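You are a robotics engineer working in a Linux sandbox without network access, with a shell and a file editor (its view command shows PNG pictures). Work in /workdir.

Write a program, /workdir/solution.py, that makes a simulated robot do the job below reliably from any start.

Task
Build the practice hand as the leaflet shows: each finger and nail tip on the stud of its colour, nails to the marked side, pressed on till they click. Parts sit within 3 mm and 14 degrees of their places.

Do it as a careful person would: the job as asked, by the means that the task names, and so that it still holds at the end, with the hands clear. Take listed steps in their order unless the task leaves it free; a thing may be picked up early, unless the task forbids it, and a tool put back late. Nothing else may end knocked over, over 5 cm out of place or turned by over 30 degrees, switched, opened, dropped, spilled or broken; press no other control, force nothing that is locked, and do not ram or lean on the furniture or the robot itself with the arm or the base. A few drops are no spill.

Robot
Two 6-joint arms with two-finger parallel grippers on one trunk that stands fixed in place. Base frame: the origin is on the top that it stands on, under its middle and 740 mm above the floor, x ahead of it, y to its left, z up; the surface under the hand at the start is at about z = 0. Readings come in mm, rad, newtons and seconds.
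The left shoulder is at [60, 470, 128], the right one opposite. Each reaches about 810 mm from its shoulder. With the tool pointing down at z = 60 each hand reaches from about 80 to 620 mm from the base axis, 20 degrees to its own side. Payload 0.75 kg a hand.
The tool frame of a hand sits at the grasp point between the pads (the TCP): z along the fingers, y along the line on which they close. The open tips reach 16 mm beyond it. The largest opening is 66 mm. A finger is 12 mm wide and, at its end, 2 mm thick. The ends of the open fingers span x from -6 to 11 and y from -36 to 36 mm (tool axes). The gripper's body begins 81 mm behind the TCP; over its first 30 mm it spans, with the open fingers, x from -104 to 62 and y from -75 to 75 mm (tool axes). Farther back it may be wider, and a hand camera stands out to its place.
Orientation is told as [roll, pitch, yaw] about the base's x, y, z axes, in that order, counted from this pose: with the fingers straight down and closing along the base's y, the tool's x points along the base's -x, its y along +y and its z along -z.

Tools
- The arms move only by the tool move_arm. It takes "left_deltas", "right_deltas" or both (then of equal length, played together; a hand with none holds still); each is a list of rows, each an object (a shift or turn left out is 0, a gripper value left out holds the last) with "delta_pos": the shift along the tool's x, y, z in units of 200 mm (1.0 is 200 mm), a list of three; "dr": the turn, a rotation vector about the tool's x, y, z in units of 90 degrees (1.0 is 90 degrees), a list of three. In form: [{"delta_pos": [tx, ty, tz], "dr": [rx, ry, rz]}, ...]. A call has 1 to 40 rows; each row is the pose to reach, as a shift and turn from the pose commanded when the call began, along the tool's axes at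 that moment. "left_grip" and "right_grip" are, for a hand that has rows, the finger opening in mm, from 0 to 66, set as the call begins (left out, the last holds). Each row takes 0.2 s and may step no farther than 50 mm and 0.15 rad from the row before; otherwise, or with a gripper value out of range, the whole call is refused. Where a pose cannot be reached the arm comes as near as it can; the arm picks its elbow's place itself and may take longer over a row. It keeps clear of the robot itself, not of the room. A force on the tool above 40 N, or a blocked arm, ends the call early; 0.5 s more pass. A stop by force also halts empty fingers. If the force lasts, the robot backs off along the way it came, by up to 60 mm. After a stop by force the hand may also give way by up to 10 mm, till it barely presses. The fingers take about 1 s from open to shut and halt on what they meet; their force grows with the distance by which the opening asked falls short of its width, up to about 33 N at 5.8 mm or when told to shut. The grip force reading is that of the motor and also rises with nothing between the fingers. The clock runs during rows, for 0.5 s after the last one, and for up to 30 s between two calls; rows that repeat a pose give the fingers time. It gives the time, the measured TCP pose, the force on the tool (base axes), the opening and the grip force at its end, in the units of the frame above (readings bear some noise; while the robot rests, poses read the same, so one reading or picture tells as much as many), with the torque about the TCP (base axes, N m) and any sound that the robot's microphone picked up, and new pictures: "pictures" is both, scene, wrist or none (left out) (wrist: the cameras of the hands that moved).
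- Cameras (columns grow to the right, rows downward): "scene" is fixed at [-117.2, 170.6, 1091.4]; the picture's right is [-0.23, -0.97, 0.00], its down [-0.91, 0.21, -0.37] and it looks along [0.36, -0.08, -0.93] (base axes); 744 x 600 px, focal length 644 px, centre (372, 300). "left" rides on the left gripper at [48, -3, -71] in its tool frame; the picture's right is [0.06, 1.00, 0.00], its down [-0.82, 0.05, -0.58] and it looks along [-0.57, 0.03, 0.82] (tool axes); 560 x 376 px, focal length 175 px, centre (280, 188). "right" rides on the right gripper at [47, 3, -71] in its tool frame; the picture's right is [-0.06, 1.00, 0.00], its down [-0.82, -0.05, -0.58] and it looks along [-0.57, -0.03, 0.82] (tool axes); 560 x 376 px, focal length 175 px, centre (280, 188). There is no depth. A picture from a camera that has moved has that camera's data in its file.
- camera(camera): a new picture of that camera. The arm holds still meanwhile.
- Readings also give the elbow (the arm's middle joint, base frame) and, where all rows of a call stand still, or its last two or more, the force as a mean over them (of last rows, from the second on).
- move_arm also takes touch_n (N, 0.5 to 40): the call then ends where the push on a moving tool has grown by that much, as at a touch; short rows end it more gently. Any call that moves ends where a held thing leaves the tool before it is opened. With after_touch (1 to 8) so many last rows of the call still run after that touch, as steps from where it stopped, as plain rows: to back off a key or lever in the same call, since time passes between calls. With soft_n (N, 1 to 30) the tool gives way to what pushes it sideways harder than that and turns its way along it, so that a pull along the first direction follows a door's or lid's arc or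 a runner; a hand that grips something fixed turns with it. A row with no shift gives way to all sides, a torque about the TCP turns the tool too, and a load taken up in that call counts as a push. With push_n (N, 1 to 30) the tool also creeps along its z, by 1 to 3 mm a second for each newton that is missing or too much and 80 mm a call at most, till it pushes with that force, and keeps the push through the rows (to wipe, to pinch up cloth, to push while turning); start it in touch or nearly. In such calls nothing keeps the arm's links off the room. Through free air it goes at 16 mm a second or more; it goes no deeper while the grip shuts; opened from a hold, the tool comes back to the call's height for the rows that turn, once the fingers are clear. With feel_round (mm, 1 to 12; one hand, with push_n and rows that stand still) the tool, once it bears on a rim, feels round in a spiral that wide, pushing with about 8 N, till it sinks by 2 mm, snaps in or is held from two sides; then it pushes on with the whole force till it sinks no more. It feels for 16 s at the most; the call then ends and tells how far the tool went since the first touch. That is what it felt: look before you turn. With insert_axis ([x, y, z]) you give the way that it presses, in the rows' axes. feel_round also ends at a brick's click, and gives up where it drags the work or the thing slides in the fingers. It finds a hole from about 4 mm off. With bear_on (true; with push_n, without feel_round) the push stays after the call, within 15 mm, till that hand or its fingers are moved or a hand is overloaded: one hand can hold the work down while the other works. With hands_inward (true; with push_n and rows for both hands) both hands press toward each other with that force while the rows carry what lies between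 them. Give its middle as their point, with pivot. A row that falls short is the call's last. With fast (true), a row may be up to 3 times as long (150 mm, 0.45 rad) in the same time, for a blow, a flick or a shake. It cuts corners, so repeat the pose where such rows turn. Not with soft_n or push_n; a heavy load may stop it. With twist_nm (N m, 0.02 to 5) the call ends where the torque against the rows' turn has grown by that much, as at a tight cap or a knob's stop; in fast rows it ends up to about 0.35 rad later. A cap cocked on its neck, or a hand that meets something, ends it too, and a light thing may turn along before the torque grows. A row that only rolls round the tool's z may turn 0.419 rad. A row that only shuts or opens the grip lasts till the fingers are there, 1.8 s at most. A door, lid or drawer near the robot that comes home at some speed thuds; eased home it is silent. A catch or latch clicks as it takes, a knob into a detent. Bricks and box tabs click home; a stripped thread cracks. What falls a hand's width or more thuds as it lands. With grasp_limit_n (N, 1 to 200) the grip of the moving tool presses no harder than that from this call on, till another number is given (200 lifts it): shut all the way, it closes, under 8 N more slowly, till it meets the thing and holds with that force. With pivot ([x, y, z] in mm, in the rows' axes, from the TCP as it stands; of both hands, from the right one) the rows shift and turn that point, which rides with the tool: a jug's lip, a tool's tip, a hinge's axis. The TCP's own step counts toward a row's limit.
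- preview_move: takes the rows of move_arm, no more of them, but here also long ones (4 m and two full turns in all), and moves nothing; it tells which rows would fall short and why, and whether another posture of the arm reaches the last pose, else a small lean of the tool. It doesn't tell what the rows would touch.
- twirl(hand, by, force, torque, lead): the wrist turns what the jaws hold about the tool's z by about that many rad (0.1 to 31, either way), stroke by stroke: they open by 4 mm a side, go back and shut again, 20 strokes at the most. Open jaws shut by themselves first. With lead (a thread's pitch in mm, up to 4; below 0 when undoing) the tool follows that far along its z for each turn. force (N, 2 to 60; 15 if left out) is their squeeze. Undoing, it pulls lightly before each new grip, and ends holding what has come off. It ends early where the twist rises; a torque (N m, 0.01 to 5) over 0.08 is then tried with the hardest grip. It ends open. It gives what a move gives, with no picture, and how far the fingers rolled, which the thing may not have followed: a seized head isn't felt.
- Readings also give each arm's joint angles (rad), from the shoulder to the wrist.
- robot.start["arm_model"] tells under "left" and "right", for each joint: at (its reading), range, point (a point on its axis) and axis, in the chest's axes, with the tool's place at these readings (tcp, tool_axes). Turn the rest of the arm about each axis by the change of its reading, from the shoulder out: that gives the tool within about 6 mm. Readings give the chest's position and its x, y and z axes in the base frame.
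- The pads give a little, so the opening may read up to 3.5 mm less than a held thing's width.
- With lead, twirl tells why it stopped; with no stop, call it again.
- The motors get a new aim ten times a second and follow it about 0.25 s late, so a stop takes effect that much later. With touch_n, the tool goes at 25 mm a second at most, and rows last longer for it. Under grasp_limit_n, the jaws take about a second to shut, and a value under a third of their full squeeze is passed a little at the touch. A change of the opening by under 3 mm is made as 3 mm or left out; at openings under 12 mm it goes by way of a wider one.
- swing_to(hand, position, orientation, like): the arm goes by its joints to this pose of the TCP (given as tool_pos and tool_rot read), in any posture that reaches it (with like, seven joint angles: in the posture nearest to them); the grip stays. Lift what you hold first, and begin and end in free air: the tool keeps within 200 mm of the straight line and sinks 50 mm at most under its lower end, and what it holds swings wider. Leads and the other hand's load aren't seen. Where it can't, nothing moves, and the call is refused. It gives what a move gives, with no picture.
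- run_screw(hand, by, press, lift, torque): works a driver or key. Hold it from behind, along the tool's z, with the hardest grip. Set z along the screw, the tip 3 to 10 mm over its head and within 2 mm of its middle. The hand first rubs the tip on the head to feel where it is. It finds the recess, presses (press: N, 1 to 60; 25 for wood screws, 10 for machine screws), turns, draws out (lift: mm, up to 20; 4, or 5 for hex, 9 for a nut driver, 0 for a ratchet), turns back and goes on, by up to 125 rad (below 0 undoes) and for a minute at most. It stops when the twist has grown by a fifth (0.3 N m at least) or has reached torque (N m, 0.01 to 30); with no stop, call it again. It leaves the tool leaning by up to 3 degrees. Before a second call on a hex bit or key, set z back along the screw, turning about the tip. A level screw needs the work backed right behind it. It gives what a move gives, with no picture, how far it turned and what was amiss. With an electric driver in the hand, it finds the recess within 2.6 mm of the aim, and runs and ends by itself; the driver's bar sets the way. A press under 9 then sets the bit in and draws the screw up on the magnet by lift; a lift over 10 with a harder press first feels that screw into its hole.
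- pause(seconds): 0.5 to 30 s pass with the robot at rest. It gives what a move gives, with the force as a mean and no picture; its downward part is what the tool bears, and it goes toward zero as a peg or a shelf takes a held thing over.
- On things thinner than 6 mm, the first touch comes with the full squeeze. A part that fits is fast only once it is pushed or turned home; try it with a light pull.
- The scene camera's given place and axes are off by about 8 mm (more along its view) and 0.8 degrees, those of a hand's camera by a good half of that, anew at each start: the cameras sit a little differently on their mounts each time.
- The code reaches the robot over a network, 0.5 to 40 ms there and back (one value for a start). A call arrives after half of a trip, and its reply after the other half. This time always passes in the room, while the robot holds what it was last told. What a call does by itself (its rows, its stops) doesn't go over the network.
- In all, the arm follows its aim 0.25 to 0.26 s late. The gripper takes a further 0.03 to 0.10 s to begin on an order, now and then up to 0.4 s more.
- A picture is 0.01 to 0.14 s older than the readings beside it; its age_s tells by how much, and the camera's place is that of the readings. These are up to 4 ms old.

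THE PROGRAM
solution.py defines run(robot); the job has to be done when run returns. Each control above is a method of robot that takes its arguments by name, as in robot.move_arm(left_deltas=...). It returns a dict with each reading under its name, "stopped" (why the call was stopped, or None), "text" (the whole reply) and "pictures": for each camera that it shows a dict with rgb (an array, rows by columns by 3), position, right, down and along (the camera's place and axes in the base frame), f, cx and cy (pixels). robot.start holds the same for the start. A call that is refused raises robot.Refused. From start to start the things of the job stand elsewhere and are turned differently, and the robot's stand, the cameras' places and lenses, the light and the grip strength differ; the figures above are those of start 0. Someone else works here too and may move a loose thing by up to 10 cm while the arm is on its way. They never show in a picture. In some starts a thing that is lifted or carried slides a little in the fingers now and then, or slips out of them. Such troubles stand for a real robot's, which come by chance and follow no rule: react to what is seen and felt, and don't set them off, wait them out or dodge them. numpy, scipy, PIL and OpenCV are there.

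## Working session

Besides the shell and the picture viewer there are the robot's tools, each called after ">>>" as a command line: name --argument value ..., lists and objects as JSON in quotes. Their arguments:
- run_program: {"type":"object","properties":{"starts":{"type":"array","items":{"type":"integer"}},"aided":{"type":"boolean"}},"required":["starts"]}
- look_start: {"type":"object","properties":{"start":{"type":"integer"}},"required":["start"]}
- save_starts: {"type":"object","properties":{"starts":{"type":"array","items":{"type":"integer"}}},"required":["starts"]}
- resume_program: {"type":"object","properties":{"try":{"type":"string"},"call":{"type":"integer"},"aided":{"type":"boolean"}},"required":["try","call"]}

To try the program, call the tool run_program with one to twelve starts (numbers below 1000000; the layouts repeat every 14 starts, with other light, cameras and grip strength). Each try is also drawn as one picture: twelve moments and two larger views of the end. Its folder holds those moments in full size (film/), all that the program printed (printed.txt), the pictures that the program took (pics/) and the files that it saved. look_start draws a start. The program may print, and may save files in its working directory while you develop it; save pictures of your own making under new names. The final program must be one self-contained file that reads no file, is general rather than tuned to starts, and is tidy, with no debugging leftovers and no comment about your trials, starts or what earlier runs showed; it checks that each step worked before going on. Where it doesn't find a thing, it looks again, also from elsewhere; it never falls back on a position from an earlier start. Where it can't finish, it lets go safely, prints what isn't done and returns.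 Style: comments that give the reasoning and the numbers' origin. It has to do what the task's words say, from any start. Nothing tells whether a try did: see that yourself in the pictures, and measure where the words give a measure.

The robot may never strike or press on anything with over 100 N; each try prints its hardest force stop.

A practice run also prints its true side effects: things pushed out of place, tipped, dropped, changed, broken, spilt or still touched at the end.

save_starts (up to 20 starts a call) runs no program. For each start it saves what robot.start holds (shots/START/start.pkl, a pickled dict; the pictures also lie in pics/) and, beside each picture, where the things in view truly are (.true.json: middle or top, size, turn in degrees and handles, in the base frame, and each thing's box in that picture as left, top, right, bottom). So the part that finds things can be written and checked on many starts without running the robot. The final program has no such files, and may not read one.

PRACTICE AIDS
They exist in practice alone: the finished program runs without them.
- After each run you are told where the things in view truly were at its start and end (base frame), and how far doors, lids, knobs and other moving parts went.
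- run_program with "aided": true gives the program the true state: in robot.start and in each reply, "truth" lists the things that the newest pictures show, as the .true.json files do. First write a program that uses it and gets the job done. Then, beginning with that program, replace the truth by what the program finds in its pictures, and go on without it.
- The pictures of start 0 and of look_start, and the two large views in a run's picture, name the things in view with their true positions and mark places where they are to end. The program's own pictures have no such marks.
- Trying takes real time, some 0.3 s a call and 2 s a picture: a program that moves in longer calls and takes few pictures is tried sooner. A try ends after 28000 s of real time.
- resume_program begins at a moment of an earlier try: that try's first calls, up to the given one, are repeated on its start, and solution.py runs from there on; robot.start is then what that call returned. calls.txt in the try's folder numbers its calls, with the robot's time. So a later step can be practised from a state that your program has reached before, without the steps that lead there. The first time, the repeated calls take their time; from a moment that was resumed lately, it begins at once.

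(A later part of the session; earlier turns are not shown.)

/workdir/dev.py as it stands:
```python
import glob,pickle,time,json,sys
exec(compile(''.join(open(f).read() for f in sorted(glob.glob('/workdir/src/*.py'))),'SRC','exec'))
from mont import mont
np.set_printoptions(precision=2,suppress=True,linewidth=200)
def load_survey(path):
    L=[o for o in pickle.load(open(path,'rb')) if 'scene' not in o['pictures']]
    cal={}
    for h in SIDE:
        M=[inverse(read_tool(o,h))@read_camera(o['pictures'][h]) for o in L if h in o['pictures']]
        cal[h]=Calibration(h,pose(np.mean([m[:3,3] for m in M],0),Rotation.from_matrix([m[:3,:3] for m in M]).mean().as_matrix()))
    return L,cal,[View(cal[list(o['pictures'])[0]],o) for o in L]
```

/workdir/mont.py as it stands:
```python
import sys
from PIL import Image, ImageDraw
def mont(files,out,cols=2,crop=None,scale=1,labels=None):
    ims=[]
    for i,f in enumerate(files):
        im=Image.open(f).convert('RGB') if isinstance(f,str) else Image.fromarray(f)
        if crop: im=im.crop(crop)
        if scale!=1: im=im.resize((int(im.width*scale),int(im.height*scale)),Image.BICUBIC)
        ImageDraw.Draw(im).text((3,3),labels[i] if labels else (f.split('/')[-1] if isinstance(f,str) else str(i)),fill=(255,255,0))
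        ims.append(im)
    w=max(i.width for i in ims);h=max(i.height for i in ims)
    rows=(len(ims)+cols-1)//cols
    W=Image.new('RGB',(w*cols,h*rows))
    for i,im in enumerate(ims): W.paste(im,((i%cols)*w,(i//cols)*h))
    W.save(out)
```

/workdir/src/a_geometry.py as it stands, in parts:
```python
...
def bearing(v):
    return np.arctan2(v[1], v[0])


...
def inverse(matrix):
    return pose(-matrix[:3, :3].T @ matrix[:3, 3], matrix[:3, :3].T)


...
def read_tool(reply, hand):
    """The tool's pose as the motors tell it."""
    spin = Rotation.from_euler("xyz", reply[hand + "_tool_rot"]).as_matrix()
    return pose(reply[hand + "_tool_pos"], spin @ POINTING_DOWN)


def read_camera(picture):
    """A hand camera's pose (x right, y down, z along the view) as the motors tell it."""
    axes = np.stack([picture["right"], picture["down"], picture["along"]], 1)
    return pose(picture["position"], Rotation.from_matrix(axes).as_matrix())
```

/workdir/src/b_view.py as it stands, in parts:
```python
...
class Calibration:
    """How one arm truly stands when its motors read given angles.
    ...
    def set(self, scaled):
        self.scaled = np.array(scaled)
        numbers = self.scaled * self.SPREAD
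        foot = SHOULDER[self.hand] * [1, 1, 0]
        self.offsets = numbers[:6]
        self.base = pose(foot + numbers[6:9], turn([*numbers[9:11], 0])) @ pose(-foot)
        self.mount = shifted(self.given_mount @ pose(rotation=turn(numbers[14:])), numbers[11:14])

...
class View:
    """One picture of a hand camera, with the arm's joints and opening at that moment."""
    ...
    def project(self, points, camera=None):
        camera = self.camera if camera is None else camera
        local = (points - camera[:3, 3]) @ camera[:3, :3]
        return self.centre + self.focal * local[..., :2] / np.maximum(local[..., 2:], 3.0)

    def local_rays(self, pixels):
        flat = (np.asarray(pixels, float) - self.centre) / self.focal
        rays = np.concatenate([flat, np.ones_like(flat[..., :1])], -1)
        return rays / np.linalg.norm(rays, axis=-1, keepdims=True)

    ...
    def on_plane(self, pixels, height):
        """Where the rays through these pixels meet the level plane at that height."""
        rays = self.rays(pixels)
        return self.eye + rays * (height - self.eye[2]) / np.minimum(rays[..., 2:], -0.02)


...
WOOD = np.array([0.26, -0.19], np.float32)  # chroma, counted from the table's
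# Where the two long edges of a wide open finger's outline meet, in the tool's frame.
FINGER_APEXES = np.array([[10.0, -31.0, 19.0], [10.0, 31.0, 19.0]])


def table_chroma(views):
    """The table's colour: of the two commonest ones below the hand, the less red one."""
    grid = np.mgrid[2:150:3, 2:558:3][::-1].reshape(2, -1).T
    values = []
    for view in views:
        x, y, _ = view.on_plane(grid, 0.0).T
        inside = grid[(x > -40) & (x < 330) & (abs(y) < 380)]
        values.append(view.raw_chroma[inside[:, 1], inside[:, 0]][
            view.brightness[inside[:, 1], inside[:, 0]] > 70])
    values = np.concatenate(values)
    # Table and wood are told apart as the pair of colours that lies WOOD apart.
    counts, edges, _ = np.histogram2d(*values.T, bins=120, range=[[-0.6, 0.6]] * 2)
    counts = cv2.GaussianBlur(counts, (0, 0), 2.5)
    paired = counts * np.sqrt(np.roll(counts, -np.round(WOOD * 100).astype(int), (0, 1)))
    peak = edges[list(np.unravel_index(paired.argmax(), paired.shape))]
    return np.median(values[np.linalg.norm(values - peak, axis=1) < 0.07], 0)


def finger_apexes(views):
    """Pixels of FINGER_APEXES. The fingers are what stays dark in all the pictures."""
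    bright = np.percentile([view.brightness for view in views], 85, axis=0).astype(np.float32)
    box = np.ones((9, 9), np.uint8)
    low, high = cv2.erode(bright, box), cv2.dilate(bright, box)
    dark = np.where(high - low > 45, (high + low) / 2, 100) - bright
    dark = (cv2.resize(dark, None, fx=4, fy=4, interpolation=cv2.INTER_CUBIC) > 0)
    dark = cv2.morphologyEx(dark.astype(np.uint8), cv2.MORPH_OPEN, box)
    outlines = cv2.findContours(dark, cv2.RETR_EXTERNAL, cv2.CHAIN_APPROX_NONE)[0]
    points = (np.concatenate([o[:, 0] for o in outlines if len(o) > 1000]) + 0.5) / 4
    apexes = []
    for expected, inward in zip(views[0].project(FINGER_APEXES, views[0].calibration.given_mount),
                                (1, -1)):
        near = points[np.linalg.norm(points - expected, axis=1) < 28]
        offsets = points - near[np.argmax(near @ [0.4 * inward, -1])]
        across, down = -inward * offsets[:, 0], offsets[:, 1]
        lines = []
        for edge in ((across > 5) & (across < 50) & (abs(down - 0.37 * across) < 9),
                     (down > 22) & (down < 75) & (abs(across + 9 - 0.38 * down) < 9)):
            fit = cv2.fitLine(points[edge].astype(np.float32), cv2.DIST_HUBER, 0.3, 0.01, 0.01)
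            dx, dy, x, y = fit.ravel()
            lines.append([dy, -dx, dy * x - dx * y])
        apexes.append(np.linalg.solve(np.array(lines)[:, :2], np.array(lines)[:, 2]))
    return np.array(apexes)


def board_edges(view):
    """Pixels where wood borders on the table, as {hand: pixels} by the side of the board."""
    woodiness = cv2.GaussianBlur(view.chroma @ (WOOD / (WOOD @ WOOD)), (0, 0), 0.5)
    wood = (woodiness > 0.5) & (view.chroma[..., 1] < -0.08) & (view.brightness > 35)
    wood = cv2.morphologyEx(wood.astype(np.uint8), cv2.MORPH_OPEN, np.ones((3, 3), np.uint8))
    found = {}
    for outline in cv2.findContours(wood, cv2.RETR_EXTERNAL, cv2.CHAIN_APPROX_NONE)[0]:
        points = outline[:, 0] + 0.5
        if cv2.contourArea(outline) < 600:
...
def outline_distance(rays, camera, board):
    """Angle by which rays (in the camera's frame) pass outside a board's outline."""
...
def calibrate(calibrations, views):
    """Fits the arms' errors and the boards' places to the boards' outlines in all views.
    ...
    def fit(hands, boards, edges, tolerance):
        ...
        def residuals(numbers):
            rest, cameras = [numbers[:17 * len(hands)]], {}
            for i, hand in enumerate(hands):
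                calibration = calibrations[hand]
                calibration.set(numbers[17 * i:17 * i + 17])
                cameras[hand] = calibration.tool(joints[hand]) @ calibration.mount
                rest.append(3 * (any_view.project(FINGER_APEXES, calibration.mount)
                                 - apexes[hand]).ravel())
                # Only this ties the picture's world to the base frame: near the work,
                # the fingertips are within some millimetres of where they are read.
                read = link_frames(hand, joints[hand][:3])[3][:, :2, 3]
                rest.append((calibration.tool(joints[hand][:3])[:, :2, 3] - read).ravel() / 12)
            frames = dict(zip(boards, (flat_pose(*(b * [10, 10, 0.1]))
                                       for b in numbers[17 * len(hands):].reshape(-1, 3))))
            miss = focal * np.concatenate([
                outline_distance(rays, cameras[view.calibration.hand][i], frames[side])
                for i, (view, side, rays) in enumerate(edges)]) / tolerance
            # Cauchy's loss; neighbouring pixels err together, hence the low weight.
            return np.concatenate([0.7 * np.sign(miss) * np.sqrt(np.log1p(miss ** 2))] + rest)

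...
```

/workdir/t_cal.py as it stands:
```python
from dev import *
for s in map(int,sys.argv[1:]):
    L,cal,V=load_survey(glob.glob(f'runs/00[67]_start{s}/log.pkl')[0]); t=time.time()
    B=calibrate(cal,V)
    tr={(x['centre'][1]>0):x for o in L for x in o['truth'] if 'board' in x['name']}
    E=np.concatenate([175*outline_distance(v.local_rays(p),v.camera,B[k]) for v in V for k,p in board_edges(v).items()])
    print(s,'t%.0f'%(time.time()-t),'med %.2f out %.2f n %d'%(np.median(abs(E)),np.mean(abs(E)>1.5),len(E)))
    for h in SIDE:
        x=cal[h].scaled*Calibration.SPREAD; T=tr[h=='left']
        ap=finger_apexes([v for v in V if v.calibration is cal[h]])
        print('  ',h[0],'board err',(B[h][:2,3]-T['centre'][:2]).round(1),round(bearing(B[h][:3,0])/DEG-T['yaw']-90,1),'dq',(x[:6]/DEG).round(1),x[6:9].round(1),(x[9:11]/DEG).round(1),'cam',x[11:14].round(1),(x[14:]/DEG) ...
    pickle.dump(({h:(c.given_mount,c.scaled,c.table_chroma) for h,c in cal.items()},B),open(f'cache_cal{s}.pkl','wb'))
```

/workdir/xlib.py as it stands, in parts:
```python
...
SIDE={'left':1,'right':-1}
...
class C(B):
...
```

View /workdir/v/a.png

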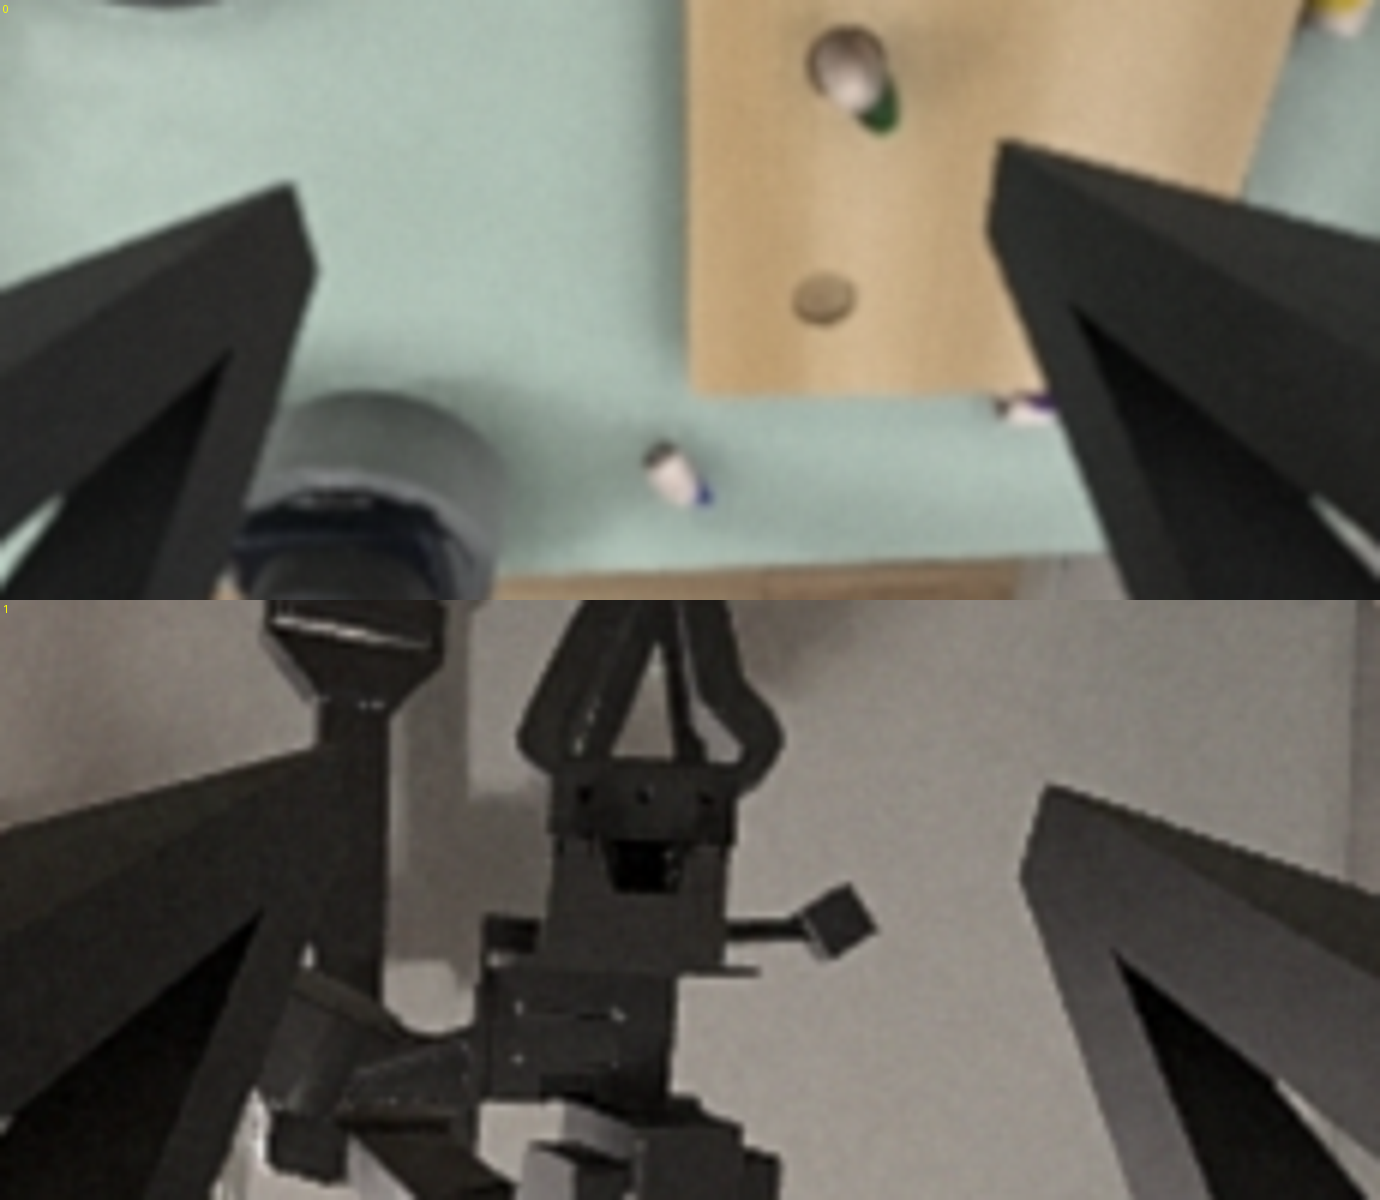

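```bash
cd /workdir; export OMP_NUM_THREADS=1 OPENBLAS_NUM_THREADS=1; python3 - <<'E'
import re
s=open('src/b_view.py').read()
a=s.index('def table_chroma'); b=s.index('def board_edges')
s=s[:a]+'''def table_chroma(views):
    """The table's colour: the commonest one below the hand that is no redder than grey."""
    grid = np.mgrid[2:150:3, 2:558:3][::-1].reshape(2, -1).T
    values = []
    for view in views:
        x, y, _ = view.on_plane(grid, 0.0).T
        inside = grid[(x > -40) & (x < 330) & (abs(y) < 380)]
        values.append(view.raw_chroma[inside[:, 1], inside[:, 0]][
            view.brightness[inside[:, 1], inside[:, 0]] > 70])
    values = np.concatenate(values)
    # Table and wood are told apart as the pair of colours that lies WOOD apart.
    counts, edges, _ = np.histogram2d(*values.T, bins=120, range=[[-0.6, 0.6]] * 2)
    counts = cv2.GaussianBlur(counts, (0, 0), 2.5)
    paired = counts * np.roll(counts, -np.round(WOOD * 100).astype(int), (0, 1))
    paired[edges[:-1] > 0.08] = 0
    peak = edges[list(np.unravel_index(paired.argmax(), paired.shape))]
    return np.median(values[np.linalg.norm(values - peak, axis=1) < 0.07], 0)


def tip_corners(views):
    """Pixels of TIP_CORNERS. The fingers are what stays dark in all the pictures."""
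    bright = np.percentile([view.brightness for view in views], 85, axis=0).astype(np.float32)
    box = np.ones((9, 9), np.uint8)
    low, high = cv2.erode(bright, box), cv2.dilate(bright, box)
    dark = np.where(high - low > 45, (high + low) / 2, 100) - bright
    dark = (cv2.resize(dark, None, fx=4, fy=4, interpolation=cv2.INTER_CUBIC) > 0)
    dark = cv2.morphologyEx(dark.astype(np.uint8), cv2.MORPH_OPEN, box)
    outlines = cv2.findContours(dark, cv2.RETR_EXTERNAL, cv2.CHAIN_APPROX_NONE)[0]
    points = (np.concatenate([o[:, 0] for o in outlines if len(o) > 1000]) + 0.5) / 4
    expected = views[0].project(TIP_CORNERS, views[0].calibration.given_mount)
    corners = []
    for upper, inward in zip(expected[::2], (1, -1)):
        near = points[np.linalg.norm(points - upper, axis=1) < 28]
        offsets = points - near[np.argmax(near @ [0.4 * inward, -1])]
        across, down = -inward * offsets[:, 0], offsets[:, 1]
        # From the upper corner, one long edge runs outward; the finger's end runs some
        # 15 px down to the lower corner, where the other long edge begins.
        lines = []
        for edge in ((across > 5) & (across < 50) & (abs(down - 0.37 * across) < 9),
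                     (down > 2.5) & (down < 11) & (across < 1.5) & (across > -8),
                     (down > 22) & (down < 75) & (abs(across + 9 - 0.38 * down) < 9)):
            fit = cv2.fitLine(points[edge].astype(np.float32), cv2.DIST_HUBER, 0.3, 0.01, 0.01)
            dx, dy, x, y = fit.ravel()
            lines.append([dy, -dx, dy * x - dx * y])
        corners += [np.linalg.solve(pair[:, :2], pair[:, 2])
                    for pair in (np.array(lines[:2]), np.array(lines[1:]))]
    return np.array(corners)


'''+s[b:]
s=s.replace('''# Where the two long edges of a wide open finger's outline meet, in the tool's frame.
FINGER_APEXES = np.array([[10.0, -31.0, 19.0], [10.0, 31.0, 19.0]])''','''# The corners of the wide open fingers' ends in the tool's frame, as the cameras see them.
TIP_CORNERS = np.array([[8.0, -33.0, 16.0], [-1.0, -33.0, 16.0], [8.0, 33.0, 16.0], [-1.0, 33.0, 16.0]])
TIPW=3''')
s=s.replace('finger_apexes','tip_corners').replace('FINGER_APEXES','TIP_CORNERS').replace('apexes','corners').replace('rest.append(3 * (any','rest.append(TIPW * (any')
open('src/b_view.py','w').write(s)
E
cat > t_apex.py <<'E'
import dev
from dev import *
dev.TIPW=0
R=[];C=[]
for s in range(1,8):
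    L,cal,V=load_survey(glob.glob(f'runs/00[67]_start{s}/log.pkl')[0])
    calibrate(cal,V)
    for h in SIDE:
        own=[v for v in V if v.calibration is cal[h]]; ap=tip_corners(own); M=cal[h].mount
        r=own[0].local_rays(ap)@M[:3,:3].T
        k=66/(r[2:,1]/r[2:,2]-r[:2,1]/r[:2,2]); P=M[:3,3]+r/r[:,2:]*np.tile(k,2)[:,None]
        x=cal[h].scaled*Calibration.SPREAD
        R.append(P); C.append(np.r_[x[:6]/DEG,x[6:9],x[11:14]]); print(s,h[0],x[11:14].round(1),P.ravel().round(1),cal[h].table_chroma)
R=np.array(R); print(R.mean(0),R.std(0)); print(np.mean(C,0),np.std(C,0))
E
python3 t_apex.py
```

```text
1 l [-13.4   1.2   5.3] [ -5.5 -31.1  25.9 -15.8 -31.1  26.   -5.8  34.9  25.9 -15.6  34.9  26. ] [-0.07 -0.06]
1 r [-7.7 -1.2  2.8] [  8.9 -32.9  15.2  -1.1 -33.1  15.1   8.8  33.1  15.2  -0.9  32.9  15.1] [-0.03 -0.08]
2 l [ 0.4 -1.  -2.1] [  9.  -32.9  15.8  -1.2 -33.   15.8   8.4  33.1  15.8  -1.6  33.   15.8] [-0.07 -0.11]
2 r [3.7 0.2 3.1] [  8.8 -33.1  16.   -1.4 -33.   16.1   9.   32.9  16.   -1.5  33.   16.1] [-0.07 -0.1 ]
3 l [ 3.9 -2.8  1.9] [  8.6 -32.5  15.5  -2.1 -32.5  15.6   8.4  33.5  15.5  -1.8  33.5  15.6] [-0.03 -0.08]
3 r [-0.3  1.3  0.4] [  9.1 -32.8  15.3  -1.3 -33.1  15.3   8.6  33.2  15.3  -1.5  32.9  15.3] [ 0.14 -0.2 ]
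4 l [-3.6 -3.8  4.4] [  8.4 -33.4  17.5  -1.7 -33.1  17.9   8.5  32.6  17.5  -1.4  32.9  17.9] [-0.11 -0.06]
4 r [ 6.5  1.6 -4.7] [  8.4 -32.7  17.2  -2.  -32.9  17.4   8.7  33.3  17.2  -1.4  33.1  17.4] [-0.12 -0.05]
5 l [ 4.4  1.2 -1.8] [  9.  -33.4  16.8  -1.3 -33.5  16.5   8.3  32.6  16.8  -1.5  32.5  16.5] [-0.07 -0.06]
5 r [ 7.6 -3.8  1.5] [  7.8 -32.8  17.3  -2.7 -32.9  17.3   7.7  33.2  17.3  -2.9  33.1  17.3] [-0.1  -0.03]
6 l [-5.8  4.3 -0.1] [  8.5 -32.8  16.   -1.6 -32.8  15.7   8.4  33.2  16.   -1.6  33.2  15.7] [-0.05 -0.04]
6 r [ 2.8  2.4 -2.3] [  8.4 -33.1  15.6  -1.9 -33.1  16.3   8.7  32.9  15.6  -1.5  32.9  16.3] [-0.08 -0.03]
7 l [-1.   3.3  1.3] [  8.5 -32.9  16.9  -1.8 -32.9  16.8   8.1  33.1  16.9  -1.9  33.1  16.8] [-0.13 -0.01]
7 r [ 0.9  2.3 -1.5] [  9.  -33.2  15.6  -1.2 -33.2  15.9   9.   32.8  15.6  -1.2  32.8  15.9] [-0.12 -0.01]
[[  7.62 -32.83  16.9 ]
 [ -2.64 -32.87  16.97]
 [  7.47  33.17  16.9 ]
 [ -2.6   33.13  16.97]] [[3.65 0.54 2.62]
 [3.68 0.54 2.63]
 [3.7  0.54 2.62]
 [3.63 0.54 2.63]]
[ 0.12  0.09  0.61  0.07 -0.3   0.24 -0.08 -0.65 -0.3  -0.11  0.36  0.59] [0.96 1.09 2.01 1.56 1.98 1.81 4.83 9.01 1.74 5.63 2.47 2.75]
```

```bash
cd /workdir; export OMP_NUM_THREADS=1 OPENBLAS_NUM_THREADS=1; sed -i 's/^TIP_CORNERS = .*/TIP_CORNERS = np.array([[x, y, 16.2] for y in (-33, 33) for x in (8.6, -1.6)])/; /^TIPW=3/d; s/TIPW \*/2 */' src/b_view.py; sed -i 's/finger_apexes/tip_corners/; s/FINGER_APEXES/TIP_CORNERS/' t_cal.py; python3 t_cal.py 1; python3 - <<'E'
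from dev import *
L,cal,V=load_survey('runs/006_start3/log.pkl'); L1,cal1,V1=load_survey('runs/006_start1/log.pkl')
mont([v.rgb for v in V[8:]]+[v.rgb for v in V1[:8]],'v/a.png',cols=4,scale=0.8)
E
```

```text
1 t5 med 0.11 out 0.09 n 1247
   l board err [9.5 5.3] -0.2 dq [ 0.5 -0.1 -0.2 -2.2 -2.1  1.9] [0.6 5.7 0.5] [-0.2  0.1] cam [-1.1 -1.9 -5. ] [-0.1  0.1 -0.2] apex [-0.3 -0.  -0.3  0.1  0.  -0.6 -0.   0.2] [-0.07 -0.06]
   r board err [6.9 2.7] -0.8 dq [-0.1 -0.3  0.2 -0.7 -1.3  0.4] [1.4 3.6 0.6] [-0. -0.] cam [-8.1 -1.2  3.7] [ 0.2 -0.   0. ] apex [-0.1 -0.1  0.3  0.  -0.2 -0.3 -0.1  0.4] [-0.03 -0.08]
```

View /workdir/v/a.png

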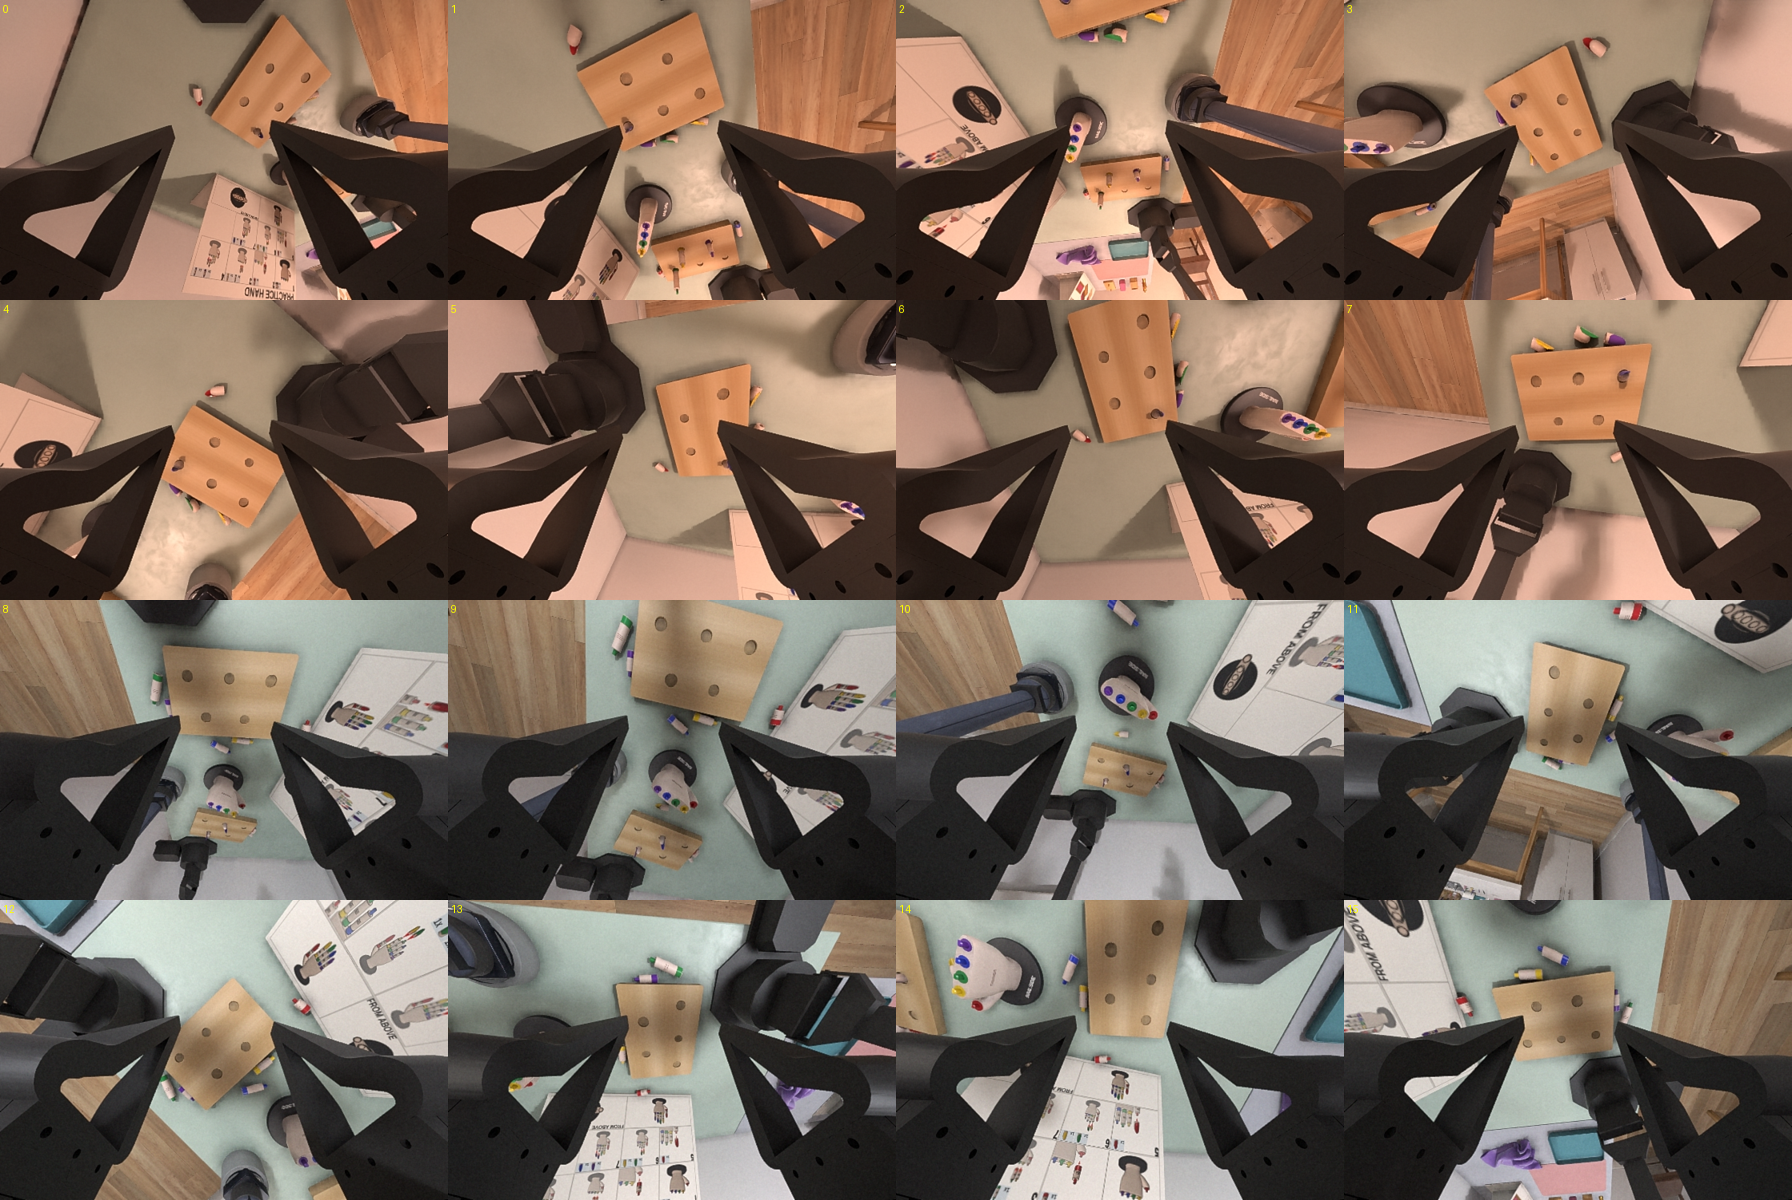

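```bash
cd /workdir; export OMP_NUM_THREADS=1 OPENBLAS_NUM_THREADS=1; sed -i '/paired\[edges\[:-1\] > 0.08\] = 0/d; s/the commonest one below the hand that is no redder than grey/of the two commonest ones below the hand, the less red one/' src/b_view.py
cat > cal_s0.py <<'E'
from dev import *
S0=pickle.load(open('shots/0/start.pkl','rb'))
L=pickle.load(open('runs/003_start0/log.pkl','rb'))
cal={h:Calibration(h,inverse(read_tool(S0,h))@read_camera(S0['pictures'][h])) for h in SIDE}
V=[]
for o in L[::2]:
    h=list(o['pictures'])[0]
    if h in SIDE: V.append(View(cal[h],dict(o,**{h+'_grip_width':66})))
B=calibrate(cal,V)
E=np.concatenate([175*outline_distance(v.local_rays(p),v.camera,B[k]) for v in V for k,p in board_edges(v).items()])
print(len(V),np.median(abs(E)),np.mean(abs(E)>1.5))
for h in SIDE: print(B[h][:2,3],bearing(B[h][:3,0])/DEG,(cal[h].scaled*Calibration.SPREAD)[6:14],cal[h].table_chroma)
pickle.dump(({h:(c.given_mount,c.scaled,c.table_chroma) for h,c in cal.items()},B),open(f'cache_cal0.pkl','wb'))
E
python3 cal_s0.py; python3 t_cal.py 2 3 4 5 6 7 | cut -c1-150
cat >> dev.py <<'E'
def cached(s):
    c,B=pickle.load(open(f'/workdir/cache_cal{s}.pkl','rb')); cal={}
    for h,(m,x,t) in c.items(): cal[h]=Calibration(h,m); cal[h].set(x); cal[h].table_chroma=t
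    return cal,B
def views_of(path,cal):
    V=[]
    for o in pickle.load(open(path,'rb')):
        h=list(o['pictures'])[0]
        if h in SIDE: V.append(View(cal[h],o)); V[-1].truth=o.get('truth',[]); V[-1].tag=o.get('tag')
    return V
def crop(im,u,v,r,s,gain=1.0):
    M=np.array([[s,0,s*(r-u+.5)-.5],[0,s,s*(r-v+.5)-.5]],float)
    return np.clip(cv2.warpAffine(im,M,(int(2*r*s),int(2*r*s)),flags=cv2.INTER_CUBIC)*float(gain),0,255).astype(np.uint8)
E
python3 - <<'E'
from dev import *
cal,B=cached(0); V=views_of('runs/005_start0/log.pkl',cal)
C=dict(yellow=[205,213,45],thumb=[120,213,38],green=[165,293,50],purple=[273,136,7],blue=[177,349,8],gn=[169,-174,35],rn=[332,-281,8],pn=[32,-254,6],yn=[189,-315,7])
ims=[]
for i in range(6,32):
    v=V[i]; p=np.array(C[v.tag],float); u=v.project(p); r=175*38/np.linalg.norm(p-v.eye)
    ims.append(cv2.resize(crop(v.rgb,*u,r,130/r,1.3),(260,260)))
mont(ims,'v/a.png',cols=7,labels=[str(i) for i in range(6,32)])
E
```

```text
34 0.20093077152515543 0.02688821752265861
[154.45 251.17] 0.39384560300435245 [ 3.72 -3.52 -4.25  0.01  0.    2.14 -3.29 -3.45] [-0.04 -0.1 ]
[ 162.62 -218.81] -1.1148716605989037 [-3.52 -7.76  0.07 -0.    0.    2.58  1.02 -3.5 ] [-0.09 -0.06]
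2 t6 med 0.11 out 0.01 n 1121
   l board err [4.9 3.1] 0.4 dq [ 0.8 -0.3 -0.  -2.4  0.4  2.5] [ 3.7  3.2 -0.4] [-0.3  0.1] cam [ 0.3 -1.3 -1.8] [ 0.1  0.1 -0.3] apex [ 0.   0.1  0.
   r board err [ 5.8 -0.3] 0.1 dq [ 0.1 -0.7  0.5 -0.4 -2.6 -0.3] [-1.8  0.3  1.4] [-0.1  0.1] cam [3.4 0.3 3.3] [-0.1 -0.1  0. ] apex [ 0.1 -0.  -0.1
3 t6 med 0.11 out 0.07 n 945
   l board err [-2.2 -2. ] -0.3 dq [-0.3 -0.3 -0.1  0.   1.9  2.4] [ 2.  -1.3  0.8] [0.2 0.1] cam [ 4.2 -3.6  2.6] [0.1 0.2 0.1] apex [ 0.1  0.3 -0.2 
   r board err [-5.2 -4.6] -0.5 dq [-1.2 -0.2  0.1  3.4  0.9  0.8] [-2.3 -6.5  0.8] [ 0.1 -0.1] cam [-0.5  1.1  1.3] [-0.1  0.2 -0.2] apex [-0.1  0.2 
4 t6 med 0.11 out 0.02 n 1340
   l board err [4.3 3.8] -0.8 dq [-0.9 -0.1  0.   0.8 -3.  -2.7] [-3.3  3.9 -0. ] [ 0.1 -0.2] cam [-3.5 -3.4  3. ] [-0.2 -0.2  0.1] apex [ 0.3 -0.2 -0
   r board err [-1.3  1.1] -0.6 dq [-1.3  0.2 -0.   2.1  1.5 -1.1] [ 1.8  2.  -0.7] [ 0.6 -0. ] cam [ 6.5  1.6 -5.8] [-0.1  0.1  0.3] apex [-0.2  0.  
5 t6 med 0.11 out 0.06 n 1352
   l board err [-3.4 -0. ] 0.6 dq [ 1.   0.1 -0.3 -1.   4.   2. ] [ 5.4 -0.2 -1.2] [ 0.1 -0.3] cam [ 4.3  1.7 -2.3] [ 0.1  0.  -0.3] apex [-0.1  0.3  
   r board err [ 2.1 -2.8] 0.7 dq [ 0.2 -0.7  0.2  1.  -3.  -0.6] [-5.9 -5.   0.1] [-0.4 -0.1] cam [ 8.6 -4.1  0.9] [-0.4  0.2  0.1] apex [-0.2  0.2 -
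6 t8 med 0.10 out 0.02 n 1336
   l board err [-0.   3.7] 0.2 dq [ 0.2 -0.   0.3  1.1  0.2 -2.4] [-0.7  1.9  1.4] [ 0.2 -0.4] cam [-5.7  4.1  0.2] [ 0.1  0.  -0.1] apex [-0.1 -0.   
   r board err [4.3 0.6] 0.9 dq [ 1.1 -0.2  0.  -2.2 -1.9  1. ] [-1.3  1.   0.1] [0.  0.1] cam [ 2.9  2.6 -2.1] [ 0.  -0.2  0.1] apex [ 0.1 -0.3 -0.  
7 t8 med 0.11 out 0.08 n 1465
   l board err [6.7 3.9] -0.5 dq [ 0.1 -0.2  0.1 -1.5 -2.1  3.5] [0.2 3.6 0.4] [-0.3  0. ] cam [-0.7  3.   0.8] [0.4 0.4 0. ] apex [-0.1  0.1 -0.1  0.
   r board err [2.3 0.6] -0.4 dq [-0.8  0.2 -0.2  0.9  0.7  0.8] [ 2.6  1.6 -0.9] [ 0.3 -0.4] cam [ 0.5  2.5 -1.2] [0.3 0.2 0.1] apex [ 0.1 -0.1  0.1 
```

View /workdir/v/a.png

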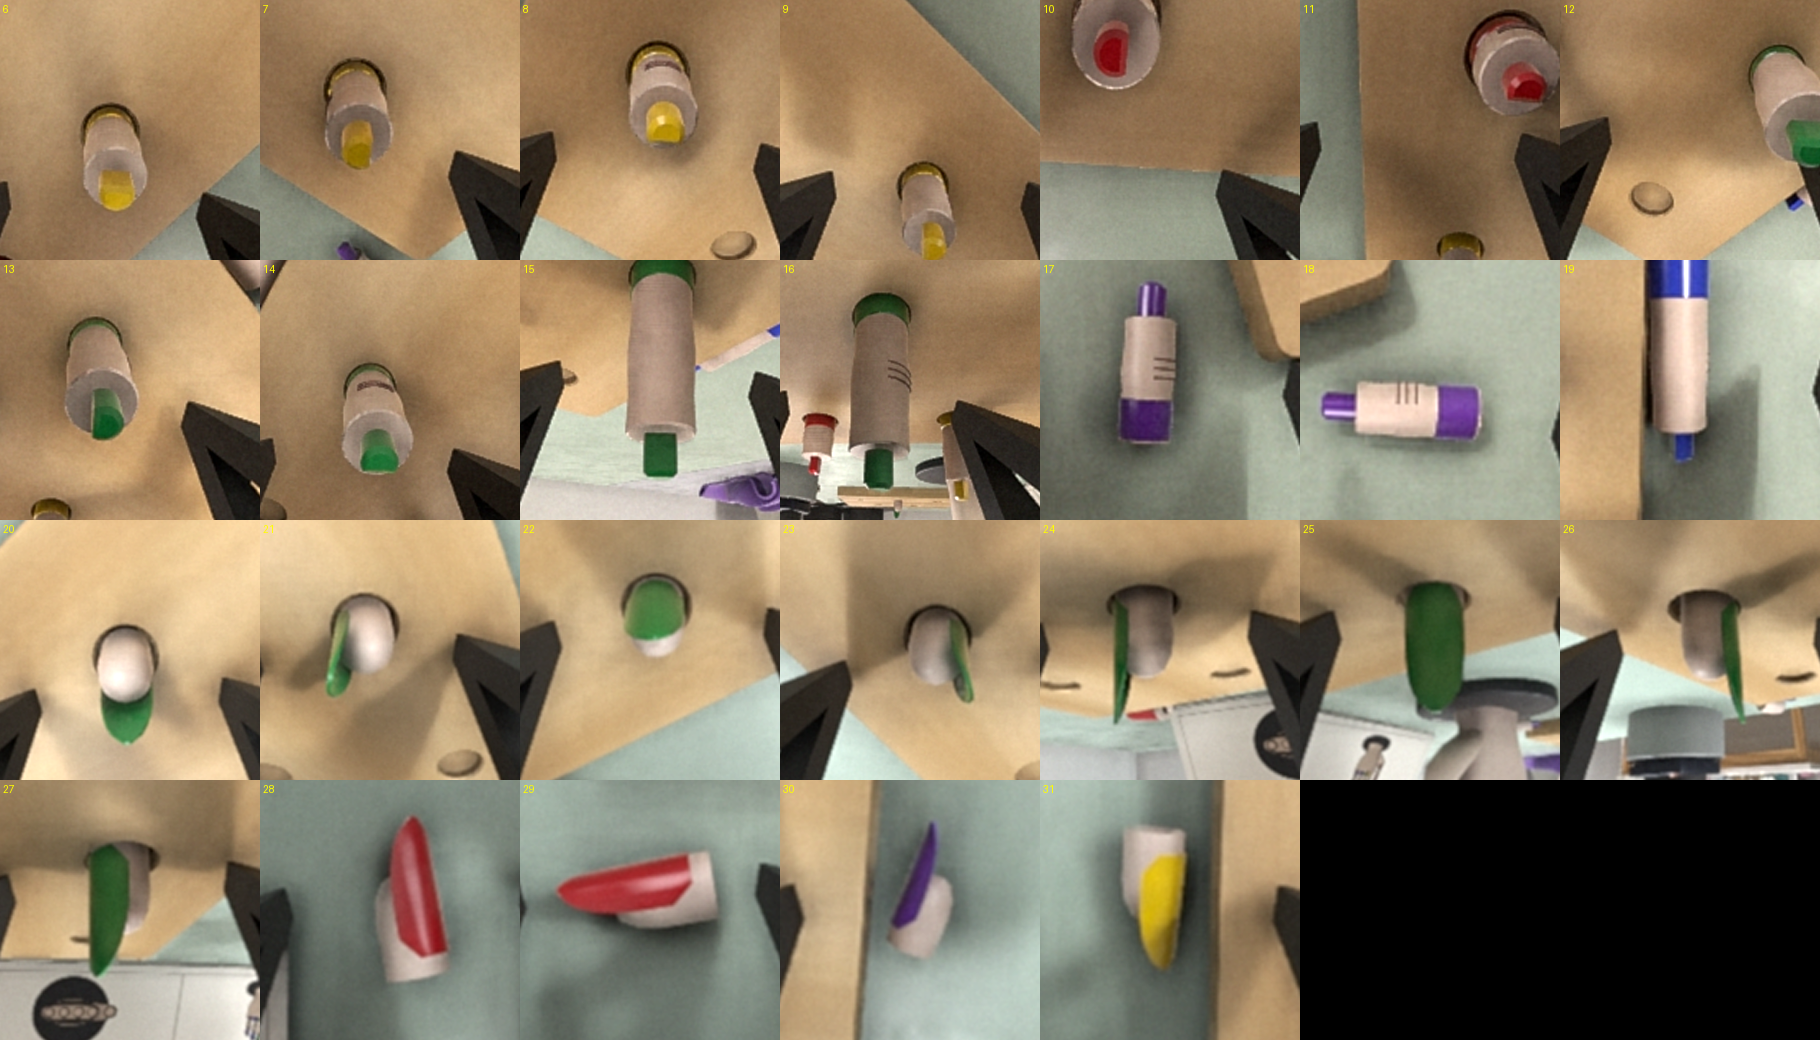

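```bash
cd /workdir; export OMP_NUM_THREADS=1 OPENBLAS_NUM_THREADS=1; python3 - <<'E'
from dev import *
cal,B=cached(0); V=views_of('runs/005_start0/log.pkl',cal)
sets=[V[:32:2]]
for s in (1,3,4,5,7):
    c,B=cached(s); W=views_of(f'runs/006_start{s}/log.pkl',c); sets.append(W)
ims=[]
for W in sets:
    v=np.concatenate([w.chroma[:160][w.brightness[:160]>45] for w in W])
    H=np.histogram2d(v[:,1],v[:,0],bins=500,range=[[-2.5,2.5]]*2)[0]; H=cv2.GaussianBlur(H,(0,0),1.2)
    im=cv2.applyColorMap(np.clip(np.log1p(H*10)*28,0,255).astype(np.uint8),cv2.COLORMAP_INFERNO)[::-1,:,::-1].copy()
    for g in range(0,500,50): im[g,::3]=120; im[::3,g]=120
    ims.append(im)
mont(ims,'v/a.png',cols=3)
E
```

```text
(no output)
```

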